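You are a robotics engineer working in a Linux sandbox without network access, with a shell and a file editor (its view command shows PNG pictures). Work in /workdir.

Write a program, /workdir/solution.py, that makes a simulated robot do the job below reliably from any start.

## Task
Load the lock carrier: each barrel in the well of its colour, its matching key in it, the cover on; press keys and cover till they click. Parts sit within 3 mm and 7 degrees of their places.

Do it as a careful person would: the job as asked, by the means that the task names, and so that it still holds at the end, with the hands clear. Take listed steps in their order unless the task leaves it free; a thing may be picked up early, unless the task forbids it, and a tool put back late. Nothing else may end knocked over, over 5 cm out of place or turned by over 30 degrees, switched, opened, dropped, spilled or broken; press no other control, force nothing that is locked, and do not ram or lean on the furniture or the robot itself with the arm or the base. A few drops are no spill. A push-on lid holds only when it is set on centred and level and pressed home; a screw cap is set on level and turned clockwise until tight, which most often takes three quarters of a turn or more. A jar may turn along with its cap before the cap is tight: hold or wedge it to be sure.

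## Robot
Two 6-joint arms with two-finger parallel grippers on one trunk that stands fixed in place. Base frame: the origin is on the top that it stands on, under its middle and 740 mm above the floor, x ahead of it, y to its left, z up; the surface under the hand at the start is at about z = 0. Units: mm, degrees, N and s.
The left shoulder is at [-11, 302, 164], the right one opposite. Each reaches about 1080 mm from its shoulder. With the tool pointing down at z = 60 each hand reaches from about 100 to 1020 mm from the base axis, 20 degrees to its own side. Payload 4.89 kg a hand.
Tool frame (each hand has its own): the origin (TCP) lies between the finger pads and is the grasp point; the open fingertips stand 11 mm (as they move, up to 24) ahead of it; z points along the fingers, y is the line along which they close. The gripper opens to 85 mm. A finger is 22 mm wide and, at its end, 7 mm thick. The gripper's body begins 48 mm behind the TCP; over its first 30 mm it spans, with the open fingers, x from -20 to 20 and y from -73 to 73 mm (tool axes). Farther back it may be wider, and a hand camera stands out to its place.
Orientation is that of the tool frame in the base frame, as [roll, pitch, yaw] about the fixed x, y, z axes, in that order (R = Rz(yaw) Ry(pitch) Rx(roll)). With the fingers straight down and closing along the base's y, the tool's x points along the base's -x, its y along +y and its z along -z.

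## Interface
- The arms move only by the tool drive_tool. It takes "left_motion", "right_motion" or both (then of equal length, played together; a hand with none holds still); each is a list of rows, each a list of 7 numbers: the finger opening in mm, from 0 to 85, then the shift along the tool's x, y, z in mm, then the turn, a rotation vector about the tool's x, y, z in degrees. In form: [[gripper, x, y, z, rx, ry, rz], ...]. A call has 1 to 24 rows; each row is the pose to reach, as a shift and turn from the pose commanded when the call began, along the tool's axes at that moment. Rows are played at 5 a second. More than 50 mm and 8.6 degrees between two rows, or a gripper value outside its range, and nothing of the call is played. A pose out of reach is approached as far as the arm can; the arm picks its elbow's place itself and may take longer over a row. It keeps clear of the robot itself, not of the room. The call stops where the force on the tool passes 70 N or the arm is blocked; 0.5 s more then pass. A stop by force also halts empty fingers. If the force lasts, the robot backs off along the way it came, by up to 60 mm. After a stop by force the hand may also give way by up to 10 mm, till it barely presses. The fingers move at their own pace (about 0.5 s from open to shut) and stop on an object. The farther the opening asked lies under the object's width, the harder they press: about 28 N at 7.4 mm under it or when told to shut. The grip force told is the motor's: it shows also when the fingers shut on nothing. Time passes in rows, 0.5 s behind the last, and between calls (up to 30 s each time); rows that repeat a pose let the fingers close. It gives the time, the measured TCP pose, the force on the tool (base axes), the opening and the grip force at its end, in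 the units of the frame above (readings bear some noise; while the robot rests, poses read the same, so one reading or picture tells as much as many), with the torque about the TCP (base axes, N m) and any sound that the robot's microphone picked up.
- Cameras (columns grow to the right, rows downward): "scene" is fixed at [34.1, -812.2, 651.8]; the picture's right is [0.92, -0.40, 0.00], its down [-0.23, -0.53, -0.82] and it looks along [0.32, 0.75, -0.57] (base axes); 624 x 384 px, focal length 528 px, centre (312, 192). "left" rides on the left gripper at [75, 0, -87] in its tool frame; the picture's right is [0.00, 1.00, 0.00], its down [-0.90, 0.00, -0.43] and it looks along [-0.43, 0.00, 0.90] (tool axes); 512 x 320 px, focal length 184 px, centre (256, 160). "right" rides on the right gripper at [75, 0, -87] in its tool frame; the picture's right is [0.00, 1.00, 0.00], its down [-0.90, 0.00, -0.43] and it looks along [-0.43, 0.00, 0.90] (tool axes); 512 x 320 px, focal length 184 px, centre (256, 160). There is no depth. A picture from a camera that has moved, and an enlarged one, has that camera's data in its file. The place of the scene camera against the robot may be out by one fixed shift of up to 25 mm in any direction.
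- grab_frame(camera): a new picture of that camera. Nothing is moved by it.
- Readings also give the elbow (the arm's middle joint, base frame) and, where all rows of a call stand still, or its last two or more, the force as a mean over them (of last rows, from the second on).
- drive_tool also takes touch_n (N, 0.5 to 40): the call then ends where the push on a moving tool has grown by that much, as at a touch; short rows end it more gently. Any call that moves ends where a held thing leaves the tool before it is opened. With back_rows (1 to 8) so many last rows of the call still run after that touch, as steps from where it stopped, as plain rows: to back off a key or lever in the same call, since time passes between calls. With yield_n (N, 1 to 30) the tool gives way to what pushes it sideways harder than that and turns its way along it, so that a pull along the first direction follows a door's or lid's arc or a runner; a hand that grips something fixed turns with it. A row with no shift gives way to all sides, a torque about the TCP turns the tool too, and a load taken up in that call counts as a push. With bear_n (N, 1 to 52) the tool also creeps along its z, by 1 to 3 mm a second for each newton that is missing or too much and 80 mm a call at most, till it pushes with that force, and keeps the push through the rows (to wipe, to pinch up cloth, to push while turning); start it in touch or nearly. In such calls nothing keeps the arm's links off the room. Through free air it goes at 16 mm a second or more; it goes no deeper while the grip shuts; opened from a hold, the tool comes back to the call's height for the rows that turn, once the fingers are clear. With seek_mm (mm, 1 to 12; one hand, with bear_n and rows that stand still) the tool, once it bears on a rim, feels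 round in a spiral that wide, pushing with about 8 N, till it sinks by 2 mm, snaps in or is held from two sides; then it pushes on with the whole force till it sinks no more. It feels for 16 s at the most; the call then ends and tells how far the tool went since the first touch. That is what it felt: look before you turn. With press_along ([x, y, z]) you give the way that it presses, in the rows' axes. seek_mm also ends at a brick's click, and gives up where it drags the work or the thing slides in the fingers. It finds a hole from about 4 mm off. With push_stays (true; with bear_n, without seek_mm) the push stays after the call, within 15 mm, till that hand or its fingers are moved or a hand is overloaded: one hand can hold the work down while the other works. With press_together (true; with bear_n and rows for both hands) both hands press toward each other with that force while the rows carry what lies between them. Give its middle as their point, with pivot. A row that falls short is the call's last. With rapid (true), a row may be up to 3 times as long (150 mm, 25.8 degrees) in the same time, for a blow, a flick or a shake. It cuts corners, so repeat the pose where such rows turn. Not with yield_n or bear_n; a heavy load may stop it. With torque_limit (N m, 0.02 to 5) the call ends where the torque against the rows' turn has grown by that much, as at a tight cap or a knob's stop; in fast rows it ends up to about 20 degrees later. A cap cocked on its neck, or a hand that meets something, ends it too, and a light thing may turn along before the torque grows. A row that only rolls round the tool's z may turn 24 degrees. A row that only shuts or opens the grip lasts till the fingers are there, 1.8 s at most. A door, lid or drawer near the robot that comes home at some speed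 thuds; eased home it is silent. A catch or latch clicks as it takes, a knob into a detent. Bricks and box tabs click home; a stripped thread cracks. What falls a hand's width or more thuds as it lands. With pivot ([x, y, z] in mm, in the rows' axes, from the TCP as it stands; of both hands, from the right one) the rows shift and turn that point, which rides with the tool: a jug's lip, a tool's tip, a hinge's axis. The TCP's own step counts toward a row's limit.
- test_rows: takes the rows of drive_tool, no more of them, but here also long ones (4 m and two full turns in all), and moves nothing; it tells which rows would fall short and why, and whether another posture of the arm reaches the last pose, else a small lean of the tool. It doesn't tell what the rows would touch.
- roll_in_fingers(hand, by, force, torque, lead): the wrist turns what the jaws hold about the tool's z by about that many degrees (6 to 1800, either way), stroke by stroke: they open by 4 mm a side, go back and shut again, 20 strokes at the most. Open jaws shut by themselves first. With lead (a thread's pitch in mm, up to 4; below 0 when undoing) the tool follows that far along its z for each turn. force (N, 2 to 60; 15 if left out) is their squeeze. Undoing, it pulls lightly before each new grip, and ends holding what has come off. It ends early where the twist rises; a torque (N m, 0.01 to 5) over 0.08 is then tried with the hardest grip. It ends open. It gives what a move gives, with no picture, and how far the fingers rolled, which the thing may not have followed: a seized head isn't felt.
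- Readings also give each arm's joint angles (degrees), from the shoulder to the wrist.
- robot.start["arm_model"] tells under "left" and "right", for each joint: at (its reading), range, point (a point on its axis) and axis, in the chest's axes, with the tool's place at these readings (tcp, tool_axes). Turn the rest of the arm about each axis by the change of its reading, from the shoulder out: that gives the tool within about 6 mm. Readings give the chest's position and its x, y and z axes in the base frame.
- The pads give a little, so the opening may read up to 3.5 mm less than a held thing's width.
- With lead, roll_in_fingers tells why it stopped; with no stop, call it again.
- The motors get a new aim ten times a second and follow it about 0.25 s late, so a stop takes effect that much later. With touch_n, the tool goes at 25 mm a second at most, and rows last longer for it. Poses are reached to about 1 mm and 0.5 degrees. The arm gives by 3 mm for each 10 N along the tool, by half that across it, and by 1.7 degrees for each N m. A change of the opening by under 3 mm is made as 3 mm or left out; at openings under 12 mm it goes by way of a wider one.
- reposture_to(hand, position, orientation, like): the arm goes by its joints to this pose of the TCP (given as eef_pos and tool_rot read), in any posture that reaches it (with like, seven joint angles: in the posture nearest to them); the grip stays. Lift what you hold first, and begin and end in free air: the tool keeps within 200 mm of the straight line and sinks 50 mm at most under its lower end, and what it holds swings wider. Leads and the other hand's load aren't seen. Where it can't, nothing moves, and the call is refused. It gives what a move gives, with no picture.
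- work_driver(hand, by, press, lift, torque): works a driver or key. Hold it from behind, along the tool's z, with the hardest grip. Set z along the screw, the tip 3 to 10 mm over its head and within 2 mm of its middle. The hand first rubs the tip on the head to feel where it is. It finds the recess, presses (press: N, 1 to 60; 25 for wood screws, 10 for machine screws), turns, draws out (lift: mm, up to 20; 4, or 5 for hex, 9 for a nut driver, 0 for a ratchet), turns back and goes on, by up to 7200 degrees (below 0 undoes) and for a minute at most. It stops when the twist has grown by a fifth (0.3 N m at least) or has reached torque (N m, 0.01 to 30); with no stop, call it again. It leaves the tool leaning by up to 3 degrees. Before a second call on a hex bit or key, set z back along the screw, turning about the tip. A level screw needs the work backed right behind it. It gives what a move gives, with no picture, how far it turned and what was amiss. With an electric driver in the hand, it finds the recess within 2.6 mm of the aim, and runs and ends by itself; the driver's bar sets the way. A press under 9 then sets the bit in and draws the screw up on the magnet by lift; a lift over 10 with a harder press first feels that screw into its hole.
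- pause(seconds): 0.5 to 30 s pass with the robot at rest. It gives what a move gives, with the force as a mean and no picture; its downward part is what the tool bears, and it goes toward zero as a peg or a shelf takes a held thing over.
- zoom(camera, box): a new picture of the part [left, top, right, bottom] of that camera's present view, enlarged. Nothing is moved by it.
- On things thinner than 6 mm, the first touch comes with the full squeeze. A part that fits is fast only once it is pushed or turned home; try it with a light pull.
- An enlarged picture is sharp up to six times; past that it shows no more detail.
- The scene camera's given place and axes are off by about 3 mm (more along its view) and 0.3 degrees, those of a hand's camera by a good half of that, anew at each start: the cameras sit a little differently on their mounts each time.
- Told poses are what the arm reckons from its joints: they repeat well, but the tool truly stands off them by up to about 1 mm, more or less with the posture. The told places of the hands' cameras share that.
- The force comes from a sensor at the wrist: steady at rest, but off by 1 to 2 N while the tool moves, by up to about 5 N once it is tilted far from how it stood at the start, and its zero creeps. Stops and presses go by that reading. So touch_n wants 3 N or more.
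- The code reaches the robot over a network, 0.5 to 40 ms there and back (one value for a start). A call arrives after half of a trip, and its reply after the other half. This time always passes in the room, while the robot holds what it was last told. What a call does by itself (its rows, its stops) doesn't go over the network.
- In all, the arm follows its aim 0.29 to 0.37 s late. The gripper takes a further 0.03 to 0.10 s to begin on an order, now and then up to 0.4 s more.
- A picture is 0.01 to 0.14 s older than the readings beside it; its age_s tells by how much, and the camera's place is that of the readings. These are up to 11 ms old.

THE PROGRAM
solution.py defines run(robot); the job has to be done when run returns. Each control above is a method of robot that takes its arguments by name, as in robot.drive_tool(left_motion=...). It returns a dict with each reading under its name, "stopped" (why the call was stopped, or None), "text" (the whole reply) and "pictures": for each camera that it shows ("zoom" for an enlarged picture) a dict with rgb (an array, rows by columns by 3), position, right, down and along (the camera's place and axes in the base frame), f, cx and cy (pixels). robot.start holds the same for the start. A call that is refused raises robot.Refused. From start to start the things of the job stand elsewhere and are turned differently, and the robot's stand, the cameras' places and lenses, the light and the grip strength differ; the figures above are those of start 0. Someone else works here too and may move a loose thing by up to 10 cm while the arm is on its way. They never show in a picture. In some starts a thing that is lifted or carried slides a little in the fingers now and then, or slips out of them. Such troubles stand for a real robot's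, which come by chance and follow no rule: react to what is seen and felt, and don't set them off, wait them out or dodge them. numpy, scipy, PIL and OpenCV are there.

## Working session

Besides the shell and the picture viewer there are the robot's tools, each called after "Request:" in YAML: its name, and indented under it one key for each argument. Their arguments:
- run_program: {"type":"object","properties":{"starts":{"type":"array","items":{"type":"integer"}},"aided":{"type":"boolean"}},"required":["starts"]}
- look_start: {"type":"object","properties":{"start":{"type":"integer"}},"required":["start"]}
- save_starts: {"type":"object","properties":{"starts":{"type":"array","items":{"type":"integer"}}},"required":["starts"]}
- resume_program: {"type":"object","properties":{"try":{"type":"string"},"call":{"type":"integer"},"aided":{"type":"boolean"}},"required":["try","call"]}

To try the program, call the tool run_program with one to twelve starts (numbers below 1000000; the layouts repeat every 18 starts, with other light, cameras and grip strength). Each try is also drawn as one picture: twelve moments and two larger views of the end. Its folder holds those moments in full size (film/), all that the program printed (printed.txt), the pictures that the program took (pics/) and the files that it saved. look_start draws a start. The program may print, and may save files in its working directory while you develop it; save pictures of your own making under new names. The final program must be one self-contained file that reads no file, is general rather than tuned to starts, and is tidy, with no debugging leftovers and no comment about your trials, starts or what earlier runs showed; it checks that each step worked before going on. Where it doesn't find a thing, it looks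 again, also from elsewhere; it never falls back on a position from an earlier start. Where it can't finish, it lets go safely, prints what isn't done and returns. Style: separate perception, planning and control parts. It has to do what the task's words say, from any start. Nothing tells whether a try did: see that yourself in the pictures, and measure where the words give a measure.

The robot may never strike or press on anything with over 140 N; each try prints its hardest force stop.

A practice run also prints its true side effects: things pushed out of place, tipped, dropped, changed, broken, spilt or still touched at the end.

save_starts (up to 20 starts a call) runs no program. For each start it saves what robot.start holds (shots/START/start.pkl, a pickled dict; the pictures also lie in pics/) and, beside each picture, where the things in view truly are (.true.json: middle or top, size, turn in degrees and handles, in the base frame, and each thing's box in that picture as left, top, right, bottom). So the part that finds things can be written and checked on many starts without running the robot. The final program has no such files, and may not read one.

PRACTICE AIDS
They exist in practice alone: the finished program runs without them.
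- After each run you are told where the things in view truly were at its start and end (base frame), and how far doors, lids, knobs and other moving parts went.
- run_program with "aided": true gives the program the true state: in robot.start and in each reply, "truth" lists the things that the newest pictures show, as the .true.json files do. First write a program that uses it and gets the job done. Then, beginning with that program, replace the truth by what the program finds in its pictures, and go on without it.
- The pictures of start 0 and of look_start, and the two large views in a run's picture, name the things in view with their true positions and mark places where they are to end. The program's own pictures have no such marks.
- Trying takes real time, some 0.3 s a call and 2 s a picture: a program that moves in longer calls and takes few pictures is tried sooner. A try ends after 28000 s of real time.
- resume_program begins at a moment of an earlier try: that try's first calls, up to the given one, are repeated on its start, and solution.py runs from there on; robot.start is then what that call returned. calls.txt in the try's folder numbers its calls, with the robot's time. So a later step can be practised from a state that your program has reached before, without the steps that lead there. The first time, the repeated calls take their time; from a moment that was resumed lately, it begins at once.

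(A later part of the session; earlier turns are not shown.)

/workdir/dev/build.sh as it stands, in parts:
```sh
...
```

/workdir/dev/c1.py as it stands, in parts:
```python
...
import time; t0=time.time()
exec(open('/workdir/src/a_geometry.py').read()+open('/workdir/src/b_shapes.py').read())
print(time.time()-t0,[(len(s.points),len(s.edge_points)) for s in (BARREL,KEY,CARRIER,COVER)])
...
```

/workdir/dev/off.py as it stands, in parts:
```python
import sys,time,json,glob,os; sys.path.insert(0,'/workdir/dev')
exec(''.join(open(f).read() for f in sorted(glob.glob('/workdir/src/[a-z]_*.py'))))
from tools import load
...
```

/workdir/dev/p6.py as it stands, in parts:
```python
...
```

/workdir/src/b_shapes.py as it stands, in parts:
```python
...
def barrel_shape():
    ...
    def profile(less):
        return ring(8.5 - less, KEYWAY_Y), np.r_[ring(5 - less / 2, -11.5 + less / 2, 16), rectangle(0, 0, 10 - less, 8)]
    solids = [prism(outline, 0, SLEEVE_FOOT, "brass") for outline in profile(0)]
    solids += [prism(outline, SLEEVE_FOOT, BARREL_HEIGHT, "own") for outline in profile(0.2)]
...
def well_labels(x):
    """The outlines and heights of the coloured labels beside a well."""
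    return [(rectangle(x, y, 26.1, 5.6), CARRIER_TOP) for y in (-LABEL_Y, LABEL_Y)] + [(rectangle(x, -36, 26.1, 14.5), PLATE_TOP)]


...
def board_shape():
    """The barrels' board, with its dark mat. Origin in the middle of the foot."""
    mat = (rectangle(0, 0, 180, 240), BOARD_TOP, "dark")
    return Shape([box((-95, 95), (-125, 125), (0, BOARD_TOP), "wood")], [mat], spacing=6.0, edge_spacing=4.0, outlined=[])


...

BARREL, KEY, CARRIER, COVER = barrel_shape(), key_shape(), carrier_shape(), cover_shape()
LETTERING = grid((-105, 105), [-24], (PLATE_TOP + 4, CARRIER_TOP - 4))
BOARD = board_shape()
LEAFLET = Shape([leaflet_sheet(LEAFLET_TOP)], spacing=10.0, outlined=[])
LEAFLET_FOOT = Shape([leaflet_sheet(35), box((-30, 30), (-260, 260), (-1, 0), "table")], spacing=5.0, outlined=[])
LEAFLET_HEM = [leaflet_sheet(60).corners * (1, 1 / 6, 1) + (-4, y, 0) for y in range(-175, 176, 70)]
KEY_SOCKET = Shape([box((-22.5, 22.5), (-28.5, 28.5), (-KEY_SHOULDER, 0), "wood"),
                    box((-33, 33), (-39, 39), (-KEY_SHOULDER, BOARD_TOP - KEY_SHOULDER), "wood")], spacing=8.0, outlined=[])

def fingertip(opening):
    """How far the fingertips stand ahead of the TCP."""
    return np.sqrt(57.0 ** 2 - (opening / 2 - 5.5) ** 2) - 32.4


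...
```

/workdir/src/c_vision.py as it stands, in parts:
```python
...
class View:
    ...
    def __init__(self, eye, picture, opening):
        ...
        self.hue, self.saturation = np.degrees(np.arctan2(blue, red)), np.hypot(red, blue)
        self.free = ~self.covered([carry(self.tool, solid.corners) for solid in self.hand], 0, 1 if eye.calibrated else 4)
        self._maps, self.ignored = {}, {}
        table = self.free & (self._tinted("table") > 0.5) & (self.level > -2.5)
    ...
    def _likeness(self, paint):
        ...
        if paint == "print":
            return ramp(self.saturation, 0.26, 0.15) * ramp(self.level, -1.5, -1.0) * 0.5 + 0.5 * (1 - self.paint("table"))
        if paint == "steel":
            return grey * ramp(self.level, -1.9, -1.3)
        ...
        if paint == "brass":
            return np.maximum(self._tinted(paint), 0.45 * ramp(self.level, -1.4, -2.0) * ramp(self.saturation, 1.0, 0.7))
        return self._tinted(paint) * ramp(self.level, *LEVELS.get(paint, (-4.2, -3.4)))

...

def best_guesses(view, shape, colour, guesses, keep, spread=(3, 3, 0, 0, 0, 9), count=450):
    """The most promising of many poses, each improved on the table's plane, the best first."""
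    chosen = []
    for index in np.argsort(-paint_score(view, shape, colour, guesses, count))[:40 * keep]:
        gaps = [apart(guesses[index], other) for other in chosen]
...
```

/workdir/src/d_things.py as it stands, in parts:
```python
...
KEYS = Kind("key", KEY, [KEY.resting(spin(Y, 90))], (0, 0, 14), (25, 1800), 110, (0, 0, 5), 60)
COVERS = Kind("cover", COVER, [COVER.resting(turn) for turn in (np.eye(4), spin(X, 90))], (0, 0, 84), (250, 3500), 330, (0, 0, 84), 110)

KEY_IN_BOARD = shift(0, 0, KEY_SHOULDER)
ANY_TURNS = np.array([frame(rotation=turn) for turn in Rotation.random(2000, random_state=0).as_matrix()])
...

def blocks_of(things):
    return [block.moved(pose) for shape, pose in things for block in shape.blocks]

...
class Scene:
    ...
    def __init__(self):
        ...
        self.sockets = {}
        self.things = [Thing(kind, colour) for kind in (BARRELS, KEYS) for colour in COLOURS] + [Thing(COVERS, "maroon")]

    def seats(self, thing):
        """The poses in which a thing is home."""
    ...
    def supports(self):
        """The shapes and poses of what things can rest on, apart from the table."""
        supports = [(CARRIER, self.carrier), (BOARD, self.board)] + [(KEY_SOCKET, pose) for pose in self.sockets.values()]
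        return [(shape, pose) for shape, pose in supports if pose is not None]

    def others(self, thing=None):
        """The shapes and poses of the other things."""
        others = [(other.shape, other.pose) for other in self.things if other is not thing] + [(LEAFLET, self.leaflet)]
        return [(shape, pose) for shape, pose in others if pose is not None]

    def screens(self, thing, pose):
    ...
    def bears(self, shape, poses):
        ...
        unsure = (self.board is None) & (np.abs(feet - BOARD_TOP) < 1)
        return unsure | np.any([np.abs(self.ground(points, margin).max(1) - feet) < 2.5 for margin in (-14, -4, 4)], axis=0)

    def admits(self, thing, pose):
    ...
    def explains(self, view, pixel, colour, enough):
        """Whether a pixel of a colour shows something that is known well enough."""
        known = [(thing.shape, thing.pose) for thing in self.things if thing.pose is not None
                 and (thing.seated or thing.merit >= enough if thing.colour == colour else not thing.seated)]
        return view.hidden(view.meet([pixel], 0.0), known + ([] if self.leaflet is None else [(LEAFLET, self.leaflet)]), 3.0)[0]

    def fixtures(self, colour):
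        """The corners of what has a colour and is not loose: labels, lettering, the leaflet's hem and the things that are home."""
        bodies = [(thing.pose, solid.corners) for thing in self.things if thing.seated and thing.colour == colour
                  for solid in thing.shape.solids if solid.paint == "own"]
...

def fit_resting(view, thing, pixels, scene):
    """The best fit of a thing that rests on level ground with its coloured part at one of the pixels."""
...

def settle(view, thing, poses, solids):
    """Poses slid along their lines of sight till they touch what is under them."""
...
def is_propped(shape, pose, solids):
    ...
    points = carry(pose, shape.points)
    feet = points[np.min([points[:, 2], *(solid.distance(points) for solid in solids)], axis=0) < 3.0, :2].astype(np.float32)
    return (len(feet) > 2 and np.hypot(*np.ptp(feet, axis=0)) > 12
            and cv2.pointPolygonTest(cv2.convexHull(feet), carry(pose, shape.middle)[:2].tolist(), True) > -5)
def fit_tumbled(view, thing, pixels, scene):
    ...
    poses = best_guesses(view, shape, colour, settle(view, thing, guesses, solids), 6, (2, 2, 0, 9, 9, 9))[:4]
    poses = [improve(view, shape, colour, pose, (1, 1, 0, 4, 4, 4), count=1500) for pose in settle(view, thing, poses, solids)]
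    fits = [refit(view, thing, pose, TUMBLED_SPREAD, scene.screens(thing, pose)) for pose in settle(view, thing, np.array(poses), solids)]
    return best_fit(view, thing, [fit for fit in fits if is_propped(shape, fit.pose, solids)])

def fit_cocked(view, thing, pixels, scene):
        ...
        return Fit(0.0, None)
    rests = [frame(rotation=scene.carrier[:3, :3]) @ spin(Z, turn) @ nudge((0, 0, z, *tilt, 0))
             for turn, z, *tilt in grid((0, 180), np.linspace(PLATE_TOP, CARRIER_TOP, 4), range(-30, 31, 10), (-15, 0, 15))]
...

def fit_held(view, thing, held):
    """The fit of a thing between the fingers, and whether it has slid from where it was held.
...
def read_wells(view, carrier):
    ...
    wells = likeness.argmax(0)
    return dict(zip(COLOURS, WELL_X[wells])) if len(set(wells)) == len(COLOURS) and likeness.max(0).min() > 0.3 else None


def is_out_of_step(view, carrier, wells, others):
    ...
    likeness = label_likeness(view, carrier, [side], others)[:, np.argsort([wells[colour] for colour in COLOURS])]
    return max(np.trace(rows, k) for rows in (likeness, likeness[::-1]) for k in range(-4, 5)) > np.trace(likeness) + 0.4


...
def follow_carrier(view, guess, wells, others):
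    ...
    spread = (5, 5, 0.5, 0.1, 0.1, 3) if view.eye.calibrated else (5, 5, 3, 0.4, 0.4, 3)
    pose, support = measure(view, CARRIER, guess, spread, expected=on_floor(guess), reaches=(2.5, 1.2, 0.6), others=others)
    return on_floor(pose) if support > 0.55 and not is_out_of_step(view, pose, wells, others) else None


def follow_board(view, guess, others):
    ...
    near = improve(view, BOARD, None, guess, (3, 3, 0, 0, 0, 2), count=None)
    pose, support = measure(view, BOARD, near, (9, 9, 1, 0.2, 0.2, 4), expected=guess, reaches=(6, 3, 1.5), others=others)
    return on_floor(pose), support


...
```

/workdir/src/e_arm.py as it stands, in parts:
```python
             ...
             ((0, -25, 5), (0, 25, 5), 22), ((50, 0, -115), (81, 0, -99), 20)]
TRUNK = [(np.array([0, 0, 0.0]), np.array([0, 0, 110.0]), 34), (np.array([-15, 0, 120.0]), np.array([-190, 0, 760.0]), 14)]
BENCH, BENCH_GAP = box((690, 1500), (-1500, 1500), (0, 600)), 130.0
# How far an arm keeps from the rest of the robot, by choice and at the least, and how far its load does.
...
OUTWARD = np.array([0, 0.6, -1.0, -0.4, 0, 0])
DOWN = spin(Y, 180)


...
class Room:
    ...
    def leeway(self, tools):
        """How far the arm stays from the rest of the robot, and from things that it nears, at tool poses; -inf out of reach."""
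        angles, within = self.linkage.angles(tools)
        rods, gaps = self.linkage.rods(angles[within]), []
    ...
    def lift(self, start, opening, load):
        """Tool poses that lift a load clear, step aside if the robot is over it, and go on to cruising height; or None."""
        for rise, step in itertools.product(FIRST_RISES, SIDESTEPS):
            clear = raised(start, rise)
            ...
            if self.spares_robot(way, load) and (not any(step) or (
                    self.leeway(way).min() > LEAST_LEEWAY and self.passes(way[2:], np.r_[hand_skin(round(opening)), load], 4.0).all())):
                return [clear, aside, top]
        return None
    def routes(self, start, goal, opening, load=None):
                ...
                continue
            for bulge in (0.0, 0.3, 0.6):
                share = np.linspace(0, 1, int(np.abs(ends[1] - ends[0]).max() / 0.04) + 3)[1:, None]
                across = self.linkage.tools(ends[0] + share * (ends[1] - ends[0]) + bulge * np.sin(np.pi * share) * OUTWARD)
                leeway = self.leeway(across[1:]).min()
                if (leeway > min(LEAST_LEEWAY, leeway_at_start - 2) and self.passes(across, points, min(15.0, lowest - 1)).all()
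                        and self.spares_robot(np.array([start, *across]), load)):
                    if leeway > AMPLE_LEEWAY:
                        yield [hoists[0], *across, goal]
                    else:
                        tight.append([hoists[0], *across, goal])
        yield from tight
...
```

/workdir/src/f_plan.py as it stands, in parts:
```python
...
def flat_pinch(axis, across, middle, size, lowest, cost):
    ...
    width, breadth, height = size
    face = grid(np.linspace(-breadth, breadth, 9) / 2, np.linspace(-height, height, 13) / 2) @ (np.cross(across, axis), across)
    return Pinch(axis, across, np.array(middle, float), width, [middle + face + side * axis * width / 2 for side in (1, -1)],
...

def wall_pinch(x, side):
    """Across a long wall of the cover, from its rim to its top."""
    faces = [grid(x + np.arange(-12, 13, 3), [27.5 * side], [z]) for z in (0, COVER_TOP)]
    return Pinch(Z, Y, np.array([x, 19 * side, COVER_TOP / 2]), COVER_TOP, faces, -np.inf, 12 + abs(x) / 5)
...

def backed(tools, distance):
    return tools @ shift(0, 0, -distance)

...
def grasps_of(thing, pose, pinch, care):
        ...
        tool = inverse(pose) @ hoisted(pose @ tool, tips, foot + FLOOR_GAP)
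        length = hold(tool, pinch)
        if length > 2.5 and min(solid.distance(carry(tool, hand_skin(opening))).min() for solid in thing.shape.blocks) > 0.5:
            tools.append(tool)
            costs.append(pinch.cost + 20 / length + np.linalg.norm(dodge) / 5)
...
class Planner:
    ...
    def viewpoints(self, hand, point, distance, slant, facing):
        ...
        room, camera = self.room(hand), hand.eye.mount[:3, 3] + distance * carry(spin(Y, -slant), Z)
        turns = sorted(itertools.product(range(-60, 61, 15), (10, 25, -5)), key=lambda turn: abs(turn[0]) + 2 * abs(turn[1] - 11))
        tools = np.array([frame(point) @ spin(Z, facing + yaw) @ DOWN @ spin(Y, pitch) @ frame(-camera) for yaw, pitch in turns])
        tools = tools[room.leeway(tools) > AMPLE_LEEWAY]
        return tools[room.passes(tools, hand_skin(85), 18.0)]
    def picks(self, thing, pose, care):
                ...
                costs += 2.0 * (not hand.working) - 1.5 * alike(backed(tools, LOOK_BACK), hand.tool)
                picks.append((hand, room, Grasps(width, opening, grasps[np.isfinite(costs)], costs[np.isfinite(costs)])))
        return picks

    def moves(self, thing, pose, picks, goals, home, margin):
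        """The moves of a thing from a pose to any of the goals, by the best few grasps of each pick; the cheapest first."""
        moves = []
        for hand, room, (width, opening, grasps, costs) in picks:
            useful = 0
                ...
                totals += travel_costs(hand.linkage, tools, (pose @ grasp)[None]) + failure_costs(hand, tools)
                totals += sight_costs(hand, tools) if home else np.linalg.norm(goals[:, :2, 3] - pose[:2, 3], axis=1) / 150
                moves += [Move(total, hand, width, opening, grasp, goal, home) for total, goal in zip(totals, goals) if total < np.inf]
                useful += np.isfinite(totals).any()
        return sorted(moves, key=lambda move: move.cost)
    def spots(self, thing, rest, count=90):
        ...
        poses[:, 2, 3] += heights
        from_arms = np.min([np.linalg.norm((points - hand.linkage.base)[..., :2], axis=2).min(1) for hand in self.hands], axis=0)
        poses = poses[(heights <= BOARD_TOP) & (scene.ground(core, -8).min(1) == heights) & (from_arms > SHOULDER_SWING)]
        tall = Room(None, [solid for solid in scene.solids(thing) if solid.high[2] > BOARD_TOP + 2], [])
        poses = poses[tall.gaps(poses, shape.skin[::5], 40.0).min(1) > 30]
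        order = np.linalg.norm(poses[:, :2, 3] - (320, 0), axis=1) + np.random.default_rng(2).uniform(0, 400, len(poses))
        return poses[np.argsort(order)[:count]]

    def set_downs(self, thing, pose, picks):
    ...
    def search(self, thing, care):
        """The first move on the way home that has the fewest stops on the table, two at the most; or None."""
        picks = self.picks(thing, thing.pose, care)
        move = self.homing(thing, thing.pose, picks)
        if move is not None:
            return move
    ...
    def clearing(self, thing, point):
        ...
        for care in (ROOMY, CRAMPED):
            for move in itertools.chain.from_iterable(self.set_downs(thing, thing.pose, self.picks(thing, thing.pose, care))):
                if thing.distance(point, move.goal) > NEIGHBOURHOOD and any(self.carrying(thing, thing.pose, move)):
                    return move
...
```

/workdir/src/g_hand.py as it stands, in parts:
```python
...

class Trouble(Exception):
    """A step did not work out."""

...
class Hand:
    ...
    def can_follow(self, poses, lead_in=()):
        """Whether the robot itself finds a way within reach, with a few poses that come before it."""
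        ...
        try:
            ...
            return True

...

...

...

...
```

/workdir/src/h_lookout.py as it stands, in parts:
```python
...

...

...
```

```bash
cd /workdir; cp -r src /tmp/src_before_tidy; python - <<'E'
exec(open('dev/ed.py').read())
b='src/b_shapes.py'
sub(b,'''        return ring(8.5 - less, KEYWAY_Y), np.r_[ring(5 - less / 2, -11.5 + less / 2, 16), rectangle(0, 0, 10 - less, 8)]
''','''        tail = np.r_[ring(5 - less / 2, -11.5 + less / 2, 16), rectangle(0, 0, 10 - less, 8)]
        return ring(8.5 - less, KEYWAY_Y), tail

''')
sub(b,'''    return [(rectangle(x, y, 26.1, 5.6), CARRIER_TOP) for y in (-LABEL_Y, LABEL_Y)] + [(rectangle(x, -36, 26.1, 14.5), PLATE_TOP)]
''','''    on_block = [(rectangle(x, y, 26.1, 5.6), CARRIER_TOP) for y in (-LABEL_Y, LABEL_Y)]
    return on_block + [(rectangle(x, -36, 26.1, 14.5), PLATE_TOP)]
''')
sub(b,'''    mat = (rectangle(0, 0, 180, 240), BOARD_TOP, "dark")
    return Shape([box((-95, 95), (-125, 125), (0, BOARD_TOP), "wood")], [mat], spacing=6.0, edge_spacing=4.0, outlined=[])
''','''    board, mat = box((-95, 95), (-125, 125), (0, BOARD_TOP), "wood"), (rectangle(0, 0, 180, 240), BOARD_TOP, "dark")
    return Shape([board], [mat], spacing=6.0, edge_spacing=4.0, outlined=[])


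def socket_shape():
    """The piece of the keys' block, and of the board under it, round one key. Origin at that key's shoulder."""
    block = box((-22.5, 22.5), (-28.5, 28.5), (-KEY_SHOULDER, 0), "wood")
    board = box((-33, 33), (-39, 39), (-KEY_SHOULDER, BOARD_TOP - KEY_SHOULDER), "wood")
    return Shape([block, board], spacing=8.0, outlined=[])
''')
span(b,'BARREL, KEY, CARRIER, COVER =','\n\ndef fingertip','''BARREL, KEY, CARRIER, COVER = barrel_shape(), key_shape(), carrier_shape(), cover_shape()
BOARD, KEY_SOCKET = board_shape(), socket_shape()
LETTERING = grid((-105, 105), [-24], (PLATE_TOP + 4, CARRIER_TOP - 4))
LEAFLET = Shape([leaflet_sheet(LEAFLET_TOP)], spacing=10.0, outlined=[])
LEAFLET_FOOT = Shape([leaflet_sheet(35), box((-30, 30), (-260, 260), (-1, 0), "table")], spacing=5.0, outlined=[])
LEAFLET_HEM = [leaflet_sheet(60).corners * (1, 1 / 6, 1) + (-4, y, 0) for y in range(-175, 176, 70)]
''')
c='src/c_vision.py'
sub(c,'''        self.free = ~self.covered([carry(self.tool, solid.corners) for solid in self.hand], 0, 1 if eye.calibrated else 4)
''','''        border = 1 if eye.calibrated else 4
        self.free = ~self.covered([carry(self.tool, solid.corners) for solid in self.hand], 0, border)
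''')
sub(c,'''            return ramp(self.saturation, 0.26, 0.15) * ramp(self.level, -1.5, -1.0) * 0.5 + 0.5 * (1 - self.paint("table"))
''','''            return 0.5 * grey * ramp(self.level, -1.5, -1.0) + 0.5 * (1 - self.paint("table"))
''')
sub(c,'''            return np.maximum(self._tinted(paint), 0.45 * ramp(self.level, -1.4, -2.0) * ramp(self.saturation, 1.0, 0.7))
''','''            shaded = ramp(self.level, -1.4, -2.0) * ramp(self.saturation, 1.0, 0.7)
            return np.maximum(self._tinted(paint), 0.45 * shaded)
''')
d='src/d_things.py'
sub(d,'''COVERS = Kind("cover", COVER, [COVER.resting(turn) for turn in (np.eye(4), spin(X, 90))], (0, 0, 84), (250, 3500), 330, (0, 0, 84), 110)
''','''COVERS = Kind("cover", COVER, [COVER.resting(turn) for turn in (np.eye(4), spin(X, 90))],
              (0, 0, 84), (250, 3500), 330, (0, 0, 84), 110)
''')
sub(d,'''        self.things = [Thing(kind, colour) for kind in (BARRELS, KEYS) for colour in COLOURS] + [Thing(COVERS, "maroon")]
''','''        self.things = [Thing(kind, colour) for kind in (BARRELS, KEYS) for colour in COLOURS]
        self.things.append(Thing(COVERS, "maroon"))
''')
sub(d,'''        supports = [(CARRIER, self.carrier), (BOARD, self.board)] + [(KEY_SOCKET, pose) for pose in self.sockets.values()]
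        return [(shape, pose) for shape, pose in supports if pose is not None]
''','''        sockets = [(KEY_SOCKET, pose) for pose in self.sockets.values()]
        return placed([(CARRIER, self.carrier), (BOARD, self.board), *sockets])
''')
sub(d,'''        others = [(other.shape, other.pose) for other in self.things if other is not thing] + [(LEAFLET, self.leaflet)]
        return [(shape, pose) for shape, pose in others if pose is not None]
''','''        others = [(other.shape, other.pose) for other in self.things if other is not thing]
        return placed([*others, (LEAFLET, self.leaflet)])
''')
sub(d,'''def blocks_of(things):
''','''def placed(things):
    """Those of some shapes and poses whose pose is known."""
    return [(shape, pose) for shape, pose in things if pose is not None]


def blocks_of(things):
''')
sub(d,'''        return unsure | np.any([np.abs(self.ground(points, margin).max(1) - feet) < 2.5 for margin in (-14, -4, 4)], axis=0)
''','''        gaps = [np.abs(self.ground(points, margin).max(1) - feet) for margin in (-14, -4, 4)]
        return unsure | (np.min(gaps, axis=0) < 2.5)
''')
sub(d,'''        known = [(thing.shape, thing.pose) for thing in self.things if thing.pose is not None
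                 and (thing.seated or thing.merit >= enough if thing.colour == colour else not thing.seated)]
        return view.hidden(view.meet([pixel], 0.0), known + ([] if self.leaflet is None else [(LEAFLET, self.leaflet)]), 3.0)[0]
''','''        known = [(thing.shape, thing.pose) for thing in self.things
                 if (thing.seated or thing.merit >= enough if thing.colour == colour else not thing.seated)]
        return view.hidden(view.meet([pixel], 0.0), placed([*known, (LEAFLET, self.leaflet)]), 3.0)[0]
''')
sub(d,'''        """The corners of what has a colour and is not loose: labels, lettering, the leaflet's hem and the things that are home."""
''','''        """The corners of what has a colour and is not loose: labels, lettering, the leaflet's hem, seated things."""
''')
span(d,'def fit_resting(','def settle(','''def refits(view, thing, guesses, spread, scene):
    """The fits of a thing near some guesses, with regard to what can hide it there."""
    return [refit(view, thing, guess, spread, scene.screens(thing, guess)) for guess in guesses if guess is not None]


def fit_resting(view, thing, pixels, scene):
    """The best fit of a thing that rests on level ground with its coloured part at one of the pixels."""
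    shape, kind = thing.shape, thing.kind
    heights = (0, BOARD_TOP, PLATE_TOP, KEY_SHOULDER, CARRIER_TOP)
    rests = [raised(rest, height) for rest in kind.rests for height in heights]
    guesses = np.concatenate([guesses_at(view, pixel, kind.anchor, rests, 20) for pixel in pixels])
    guesses = [guesses[scene.bears(shape, guesses)]]
    guesses += [guesses_at(view, pixel, kind.anchor, [KEY_IN_BOARD], 20) for pixel in pixels if kind is KEYS]
    spread, keep = ((6, 6, 0, 0, 0, 6), 2) if kind is COVERS else ((3, 3, 0, 0, 0, 9), 4)
    poses = best_guesses(view, shape, thing.colour, np.concatenate(guesses), 7, spread)[:keep]
    poses = [improve(view, shape, thing.colour, pose, (1, 1, 0, 0, 0, 3), count=None) for pose in poses]
    fits = refits(view, thing, [*poses, thing.pose], RESTING_SPREAD, scene)
    return best_fit(view, thing, [credible(view, thing, fit) for fit in fits if scene.admits(thing, fit.pose)])


''')
sub(c,'''def best_guesses(view, shape, colour, guesses, keep, spread=(3, 3, 0, 0, 0, 9), count=450):
    """The most promising of many poses, each improved on the table's plane, the best first."""
    chosen = []
''','''def best_guesses(view, shape, colour, guesses, keep, spread, count=450):
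    """The most promising of many poses, each improved within a spread, the best first."""
    if not len(guesses):
        return guesses
    chosen = []
''')
sub(d,'''    feet = points[np.min([points[:, 2], *(solid.distance(points) for solid in solids)], axis=0) < 3.0, :2].astype(np.float32)
''','''    gaps = np.min([points[:, 2], *(solid.distance(points) for solid in solids)], axis=0)
    feet = points[gaps < 3.0, :2].astype(np.float32)
''')
sub(d,'''    poses = [improve(view, shape, colour, pose, (1, 1, 0, 4, 4, 4), count=1500) for pose in settle(view, thing, poses, solids)]
    fits = [refit(view, thing, pose, TUMBLED_SPREAD, scene.screens(thing, pose)) for pose in settle(view, thing, np.array(poses), solids)]
''','''    poses = np.array([improve(view, shape, colour, pose, (1, 1, 0, 4, 4, 4), count=1500)
                      for pose in settle(view, thing, poses, solids)])
    fits = refits(view, thing, settle(view, thing, poses, solids), TUMBLED_SPREAD, scene)
''')
span(d,'    rests = [frame(rotation=scene.carrier[:3, :3])','def fit_held(','''    stances = grid((0, 180), np.linspace(PLATE_TOP, CARRIER_TOP, 4), range(-30, 31, 10), (-15, 0, 15))
    rests = [spin(Z, heading(scene.carrier[:3, 0]) + turn) @ nudge((0, 0, z, *tilt, 0)) for turn, z, *tilt in stances]
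    guesses = guesses_at(view, pixels[0], thing.kind.anchor, rests, 360)
    feet = carry(inverse(scene.carrier), guesses[:, :3, 3])
    guesses = guesses[(np.abs(feet[:, :1] - WELL_X).min(1) < 6) & (np.abs(feet[:, 1]) < 8)]
    poses = best_guesses(view, BARREL, thing.colour, guesses, 4, (1.5, 1.5, 1.5, 4, 4, 2))
    return best_fit(view, thing, refits(view, thing, poses, TUMBLED_SPREAD, scene))


def recognise(view, thing, pixels, scene):
    """The best fit of a thing whose coloured part is at one of the pixels. Level rests go first."""
    if not pixels:
        return best_fit(view, thing, refits(view, thing, [thing.pose], RESTING_SPREAD, scene))
    resting = fit_resting(view, thing, pixels, scene)
    if resting.merit > FINE_FIT:
        return resting
    merit, pose = max(fit_tumbled(view, thing, pixels, scene), fit_cocked(view, thing, pixels, scene),
                      key=lambda fit: fit.merit)
    return Fit(merit - 0.1, pose) if merit - 0.1 > resting.merit else resting


def fit_seated(view, thing, scene):
    """The best fit of a thing in its seat, be it home or not."""
    seat = scene.seats(thing)[0]
    screens = scene.screens(thing, seat)
    fits = [refit(view, thing, raised(seat, rise), SEATED_SPREAD, screens, seat, alone=False) for rise in (0, 4.5, 9)]
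    return max(fits, key=lambda fit: fit.merit - 0.01 * abs(fit.pose[2, 3] - seat[2, 3]))


''')
sub(d,'''    return dict(zip(COLOURS, WELL_X[wells])) if len(set(wells)) == len(COLOURS) and likeness.max(0).min() > 0.3 else None
''','''    distinct = len(set(wells)) == len(COLOURS) and likeness.max(0).min() > 0.3
    return dict(zip(COLOURS, WELL_X[wells])) if distinct else None
''')
sub(d,'''    return max(np.trace(rows, k) for rows in (likeness, likeness[::-1]) for k in range(-4, 5)) > np.trace(likeness) + 0.4
''','''    best_match = max(np.trace(rows, k) for rows in (likeness, likeness[::-1]) for k in range(-4, 5))
    return best_match > np.trace(likeness) + 0.4
''')
sub(d,'''    pose, support = measure(view, CARRIER, guess, spread, expected=on_floor(guess), reaches=(2.5, 1.2, 0.6), others=others)
''','''    pose, support = measure(view, CARRIER, guess, spread,
                            expected=on_floor(guess), reaches=(2.5, 1.2, 0.6), others=others)
''')
sub(d,'''    pose, support = measure(view, BOARD, near, (9, 9, 1, 0.2, 0.2, 4), expected=guess, reaches=(6, 3, 1.5), others=others)
''','''    pose, support = measure(view, BOARD, near, (9, 9, 1, 0.2, 0.2, 4),
                            expected=guess, reaches=(6, 3, 1.5), others=others)
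''')
e='src/e_arm.py'
sub(e,'''TRUNK = [(np.array([0, 0, 0.0]), np.array([0, 0, 110.0]), 34), (np.array([-15, 0, 120.0]), np.array([-190, 0, 760.0]), 14)]
''','''TRUNK = [(np.zeros(3), 110.0 * Z, 34), (np.array([-15, 0, 120.0]), np.array([-190, 0, 760.0]), 14)]
''')
sub(e,'''        """How far the arm stays from the rest of the robot, and from things that it nears, at tool poses; -inf out of reach."""
''','''        """How far the arm stays from the rest of the robot and from near things at tool poses; -inf out of reach."""
''')
sub(e,'''        """Tool poses that lift a load clear, step aside if the robot is over it, and go on to cruising height; or None."""
        for rise''','''        """Tool poses that lift a load clear, step aside if the robot is over it, and go on up; or None."""
        points = np.r_[hand_skin(round(opening)), load]
        for rise''')
sub(e,'''                    self.leeway(way).min() > LEAST_LEEWAY and self.passes(way[2:], np.r_[hand_skin(round(opening)), load], 4.0).all())):
''','''                    self.leeway(way).min() > LEAST_LEEWAY and self.passes(way[2:], points, 4.0).all())):
''')
sub(e,'''            for bulge in (0.0, 0.3, 0.6):
                share = np.linspace(0, 1, int(np.abs(ends[1] - ends[0]).max() / 0.04) + 3)[1:, None]
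                across = self.linkage.tools(ends[0] + share * (ends[1] - ends[0]) + bulge * np.sin(np.pi * share) * OUTWARD)
                leeway = self.leeway(across[1:]).min()
                if (leeway > min(LEAST_LEEWAY, leeway_at_start - 2) and self.passes(across, points, min(15.0, lowest - 1)).all()
                        and self.spares_robot(np.array([start, *across]), load)):
''','''            share = np.linspace(0, 1, int(np.abs(ends[1] - ends[0]).max() / 0.04) + 3)[1:, None]
            straight = ends[0] + share * (ends[1] - ends[0])
            for bulge in (0.0, 0.3, 0.6):
                across = self.linkage.tools(straight + bulge * np.sin(np.pi * share) * OUTWARD)
                leeway = self.leeway(across[1:]).min()
                if (leeway > min(LEAST_LEEWAY, leeway_at_start - 2)
                        and self.passes(across, points, min(15.0, lowest - 1)).all()
                        and self.spares_robot(np.array([start, *across]), load)):
''')
f='src/f_plan.py'
span(f,'    face = grid(np.linspace(-breadth','\n\ndef wall_pinch','''    spots = grid(np.linspace(-breadth, breadth, 9) / 2, np.linspace(-height, height, 13) / 2)
    faces = [middle + spots @ (np.cross(across, axis), across) + side * axis * width / 2 for side in (1, -1)]
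    return Pinch(axis, across, np.array(middle, float), width, faces, lowest, cost)
''')
sub(f,'''        length = hold(tool, pinch)
        if length > 2.5 and min(solid.distance(carry(tool, hand_skin(opening))).min() for solid in thing.shape.blocks) > 0.5:
''','''        length, hand = hold(tool, pinch), carry(tool, hand_skin(opening))
        if length > 2.5 and min(solid.distance(hand).min() for solid in thing.shape.blocks) > 0.5:
''')
sub(f,'''        turns = sorted(itertools.product(range(-60, 61, 15), (10, 25, -5)), key=lambda turn: abs(turn[0]) + 2 * abs(turn[1] - 11))
        tools = np.array([frame(point) @ spin(Z, facing + yaw) @ DOWN @ spin(Y, pitch) @ frame(-camera) for yaw, pitch in turns])
''','''        turns = sorted(grid(range(-60, 61, 15), (10, 25, -5)), key=lambda turn: abs(turn[0]) + 2 * abs(turn[1] - 11))
        tools = np.array([downward(point, facing + yaw, pitch) @ frame(-camera) for yaw, pitch in turns])
''')
sub(f,'''def backed(tools, distance):
''','''def downward(point, yaw, pitch):
    """The tool at a point, pointing down but for a pitch."""
    return frame(point) @ spin(Z, yaw) @ spin(Y, 180 + pitch)


def backed(tools, distance):
''')
sub(e,'DOWN = spin(Y, 180)\n','')
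sub(f,'''                picks.append((hand, room, Grasps(width, opening, grasps[np.isfinite(costs)], costs[np.isfinite(costs)])))
''','''                possible = np.isfinite(costs)
                picks.append((hand, room, Grasps(width, opening, grasps[possible], costs[possible])))
''')
sub(f,'''        """The moves of a thing from a pose to any of the goals, by the best few grasps of each pick; the cheapest first."""
        moves = []
''','''        """The moves of a thing from a pose to any goal, by the best few grasps of each pick; the cheapest first."""
        moves, distances = [], np.linalg.norm(goals[:, :2, 3] - pose[:2, 3], axis=1)
''')
sub(f,'''                totals += sight_costs(hand, tools) if home else np.linalg.norm(goals[:, :2, 3] - pose[:2, 3], axis=1) / 150
                moves += [Move(total, hand, width, opening, grasp, goal, home) for total, goal in zip(totals, goals) if total < np.inf]
''','''                totals += sight_costs(hand, tools) if home else distances / 150
                moves += [Move(total, hand, width, opening, grasp, goal, home)
                          for total, goal in zip(totals, goals) if total < np.inf]
''')
sub(f,'''        from_arms = np.min([np.linalg.norm((points - hand.linkage.base)[..., :2], axis=2).min(1) for hand in self.hands], axis=0)
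        poses = poses[(heights <= BOARD_TOP) & (scene.ground(core, -8).min(1) == heights) & (from_arms > SHOULDER_SWING)]
''','''        level = (heights <= BOARD_TOP) & (scene.ground(core, -8).min(1) == heights)
        from_arms = [np.linalg.norm((points - hand.linkage.base)[..., :2], axis=2).min(1) for hand in self.hands]
        poses = poses[level & (np.min(from_arms, axis=0) > SHOULDER_SWING)]
''')
sub(f,'''        order = np.linalg.norm(poses[:, :2, 3] - (320, 0), axis=1) + np.random.default_rng(2).uniform(0, 400, len(poses))
        return poses[np.argsort(order)[:count]]
''','''        scatter = np.random.default_rng(2).uniform(0, 400, len(poses))
        return poses[np.argsort(np.linalg.norm(poses[:, :2, 3] - (320, 0), axis=1) + scatter)[:count]]
''')
sub(f,'''            for move in itertools.chain.from_iterable(self.set_downs(thing, thing.pose, self.picks(thing, thing.pose, care))):
''','''            picks = self.picks(thing, thing.pose, care)
            for move in itertools.chain.from_iterable(self.set_downs(thing, thing.pose, picks)):
''')
g='src/g_hand.py'
sub(g,'''        try:
            return "fall short" not in self.robot.test_rows(**self._rows([*lead_in, *(poses[k] for k in picked)]))["text"]
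''','''        rows = self._rows([*lead_in, *(poses[k] for k in picked)])
        try:
            return "fall short" not in self.robot.test_rows(**rows)["text"]
''')
sub(g,'''            count = next((k for k, pose in enumerate(poses[:24]) if apart(self.aim, pose)[1] > 105), min(len(poses), 24))
            stopped = self._drive(poses[:count])
''','''            batch = list(itertools.takewhile(lambda pose: apart(self.aim, pose)[1] <= 105, poses[:MOST_ROWS]))
            stopped = self._drive(batch)
''')
sub(g,'is_near(self.tool, poses[count - 1], 12, 5)','is_near(self.tool, batch[-1], 12, 5)')
sub(g,'poses = poses[count:]','poses = poses[len(batch):]')
sub(g,'np.linspace(0, len(poses) - 1, 24 - len(lead_in))','np.linspace(0, len(poses) - 1, MOST_ROWS - len(lead_in))')
sub(g,'''        return any(self._drive(poses[first:first + 24], touch_n=4.0) for first in range(0, len(poses), 24))
''','''        return any(self._drive(poses[k:k + MOST_ROWS], touch_n=4.0) for k in range(0, len(poses), MOST_ROWS))
''')
sub(g,'''class Trouble(Exception):
''','''MOST_ROWS = 24


class Trouble(Exception):
''')
sub(g,'''        corner = np.clip(np.round((PICTURE_SIZE - size) / 2 + self.eye.focal * local[:2] / local[2]), 0, PICTURE_SIZE - size)
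''','''        middle = PICTURE_SIZE / 2 + self.eye.focal * local[:2] / local[2]
        corner = np.clip(np.round(middle - size / 2), 0, PICTURE_SIZE - size)
''')
sub(g,'"""Lift the hands above everything on the table, before any of it is known, and draw them back from the bench."""','"""Lift the hands above all that can be on the table, and draw them back from the bench."""')
sub(g,'''        downward = self.aim[:3, :3].T @ -Z
        self._drive([self.aim] * 6, bear_n=force, press_along=downward.tolist(), **options)
''','''        down = self.aim[:3, :3].T @ -Z
        self._drive([self.aim] * 6, bear_n=force, press_along=down.tolist(), **options)
''')
h='src/h_lookout.py'
span(h,'''        for colour in ("maroon", *COLOURS):''','    def examine(','''        scene = self.scene
        for colour in ("maroon", *COLOURS):
            things = [thing for thing in scene.things
                      if thing.colour == colour and not thing.seated and thing is not hand.load]
            view.blank(colour, scene.fixtures(colour))
            for pixel in view.blobs(colour, 35, *things[0].kind.patch)[:10] if things else []:
                if any(thing.merit < enough for thing in things) and not scene.explains(view, pixel, colour, enough):
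                    thing, fit = self.examine(hand, things, view.meet(pixel, 35))
                    if fit.merit > max(FAIR_FIT, thing.merit):
                        scene.place(thing, fit)

''')
sub(h,'''        return max(((thing, recognise(view, thing, pixels, self.scene)) for thing in things), key=lambda pair: pair[1].merit)
''','''        fits = [(thing, recognise(view, thing, pixels, self.scene)) for thing in things]
        return max(fits, key=lambda pair: pair[1].merit)
''')
j='src/i_job.py'
sub(j,'''        loose = [other for other in self.scene.things if other is not thing and other.pose is not None and not other.seated]
''','''        loose = [other for other in self.scene.things
                 if other is not thing and other.pose is not None and not other.seated]
''')
sub(j,'''        tools = np.array([frame(top) @ spin(Z, heading(thing.pose[:3, 0]) + yaw) @ DOWN @ spin(Y, tilt) @ shift(0, 0, -fingertip(0))
''','''        tools = np.array([backed(downward(top, heading(thing.pose[:3, 0]) + yaw, tilt), fingertip(0))
''')
sub(j,'"""Whether a thing is seen in its seat and has clicked, or is seen all the way down and needs no more pressing."""','"""Whether a thing is seen in its seat and has clicked, or is all the way down and needs no more pressing."""')
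sub(j,'''        left = [thing.name for thing in self.scene.things if not thing.seated]
        silent = [thing.name for thing in self.scene.things if thing.seated and thing.kind is not BARRELS and not thing.clicked]
''','''        things = self.scene.things
        left = [thing.name for thing in things if not thing.seated]
        silent = [thing.name for thing in things if thing.seated and thing.kind is not BARRELS and not thing.clicked]
''')
E
sh dev/build.sh; awk 'length>120{print FILENAME": "FNR": "length}' src/*.py; grep -n "DOWN\|best_guesses(" src/*.py
```

```text
2343 solution.py
src/c_vision.py:262:def best_guesses(view, shape, colour, guesses, keep, spread, count=450):
src/d_things.py:224:    poses = best_guesses(view, shape, thing.colour, np.concatenate(guesses), 7, spread)[:keep]
src/d_things.py:255:    poses = best_guesses(view, shape, colour, settle(view, thing, guesses, solids), 6, (2, 2, 0, 9, 9, 9))[:4]
src/d_things.py:271:    poses = best_guesses(view, BARREL, thing.colour, guesses, 4, (1.5, 1.5, 1.5, 4, 4, 2))
src/d_things.py:389:    pose = follow_board(view, best_guesses(view, BOARD, None, guesses, 2, (10, 10, 0, 0, 0, 6))[0], others)[0]
src/d_things.py:413:    pose = best_guesses(view, LEAFLET_FOOT, None, guesses, 3, (6, 25, 0, 0, 0, 3), count=900)[0]
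```

```bash
cd /workdir; sed -i "s#glob.glob('/workdir/src/\[a-z\]_\*.py')#glob.glob(os.environ.get('SRC','/workdir/src')+'/[a-z]_*.py')#" dev/off.py; head -3 dev/off.py; head -3 dev/p2.py; cat > dev/t30.py <<'E'
exec(open('/workdir/dev/off.py').read())
for run in ('runs/034_start264','runs/034_start267'):
    R=recs(run)
    for r in R[::9]:
        view,S,t=review_of(r)
        if r['what']=='recognise':
            view.blank(t.colour,S.fixtures(t.colour)); f=recognise(view,t,r['arg'],S)
        elif r['what']=='fit_seated': f=fit_seated(view,t,S)
        else: f=fit_held(view,t,r['arg'])[0]
        print(r['view']['call'],r['what'],'%.3f'%f.merit,desc(t.shape,f.pose))
E
export OMP_NUM_THREADS=1; S="runs/034_start264/scene.pkl runs/034_start267/scene.pkl runs/034_start260/scene.pkl"
(SRC=/tmp/src_before_tidy python dev/t30.py > /tmp/a1; SRC=/tmp/src_before_tidy python dev/p6.py $S > /tmp/a2) & (python dev/t30.py > /tmp/b1; python dev/p6.py $S > /tmp/b2); wait; wc -l /tmp/a1; diff /tmp/a1 /tmp/b1; diff <(sed 's/ ([0-9]*s)//g' /tmp/a2) <(sed 's/ ([0-9]*s)//g' /tmp/b2); cut -c1-300 /tmp/b2
```

```text
import sys,time,json,glob,os; sys.path.insert(0,'/workdir/dev')
exec(''.join(open(f).read() for f in sorted(glob.glob(os.environ.get('SRC','/workdir/src')+'/[a-z]_*.py'))))
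from tools import load
exec(open('/workdir/dev/off.py').read())
import pickle
class Fake: start=pickle.load(open('/workdir/shots/0/start.pkl','rb'))
44 /tmp/a1
runs/034_start264/scene.pkl l c3.6 w17 H t0 | l c6.7 w33 H t0 | l c6.2 w33 H t0 | l c6.5 w33 H t0 | l c6.2 w33 H t0 | l c6.3 w33 H t0 | l c3.5 w22 H t0 | l c3.6 w22 H t0 | l c3.6 w22 H t0 | l c3.4 w22 H t0 | l c3.6 w22 H t0 | l c3.6 w22 H t0 | l c12.3 w70 [300, 180, 9] t75 (6s) > l c2.1 w14 H t0
runs/034_start267/scene.pkl r c20.7 w33 [390, 0, 0] t60 (4s) > l c2.6 w17 H t0 | l c6.3 w33 H t0 | l c6.4 w33 H t0 | l c7.1 w33 [390, 20, 7] t90 (26s) > l c12.5 w33 [390, 0, 0] t45 (7s) > l c5.5 w33 H t0 | l c5.5 w33 H t0 | l c5.9 w33 H t0 | l c3.6 w22 H t0 | l c3.7 w22 H t0 | l c3.5 w22 H t0 | l c3
runs/034_start260/scene.pkl l c4.3 w17 H t0 | l c6.0 w33 H t0 | l c5.7 w33 H t0 | r c10.3 w33 [228, 80, 7] t105 (19s) > r c18.0 w33 [240, 180, 9] t60 (5s) > l c6.2 w33 H t0 | l c6.6 w33 H t0 | l c5.7 w33 H t0 | l c3.6 w22 H t0 | l c3.9 w22 H t0 | l c3.7 w22 H t0 | l c3.7 w22 H t0 | l c3.8 w22 H t0 |
```

```bash
cd /workdir; sh dev/build.sh hook
```

```text
2455 solution.py
```

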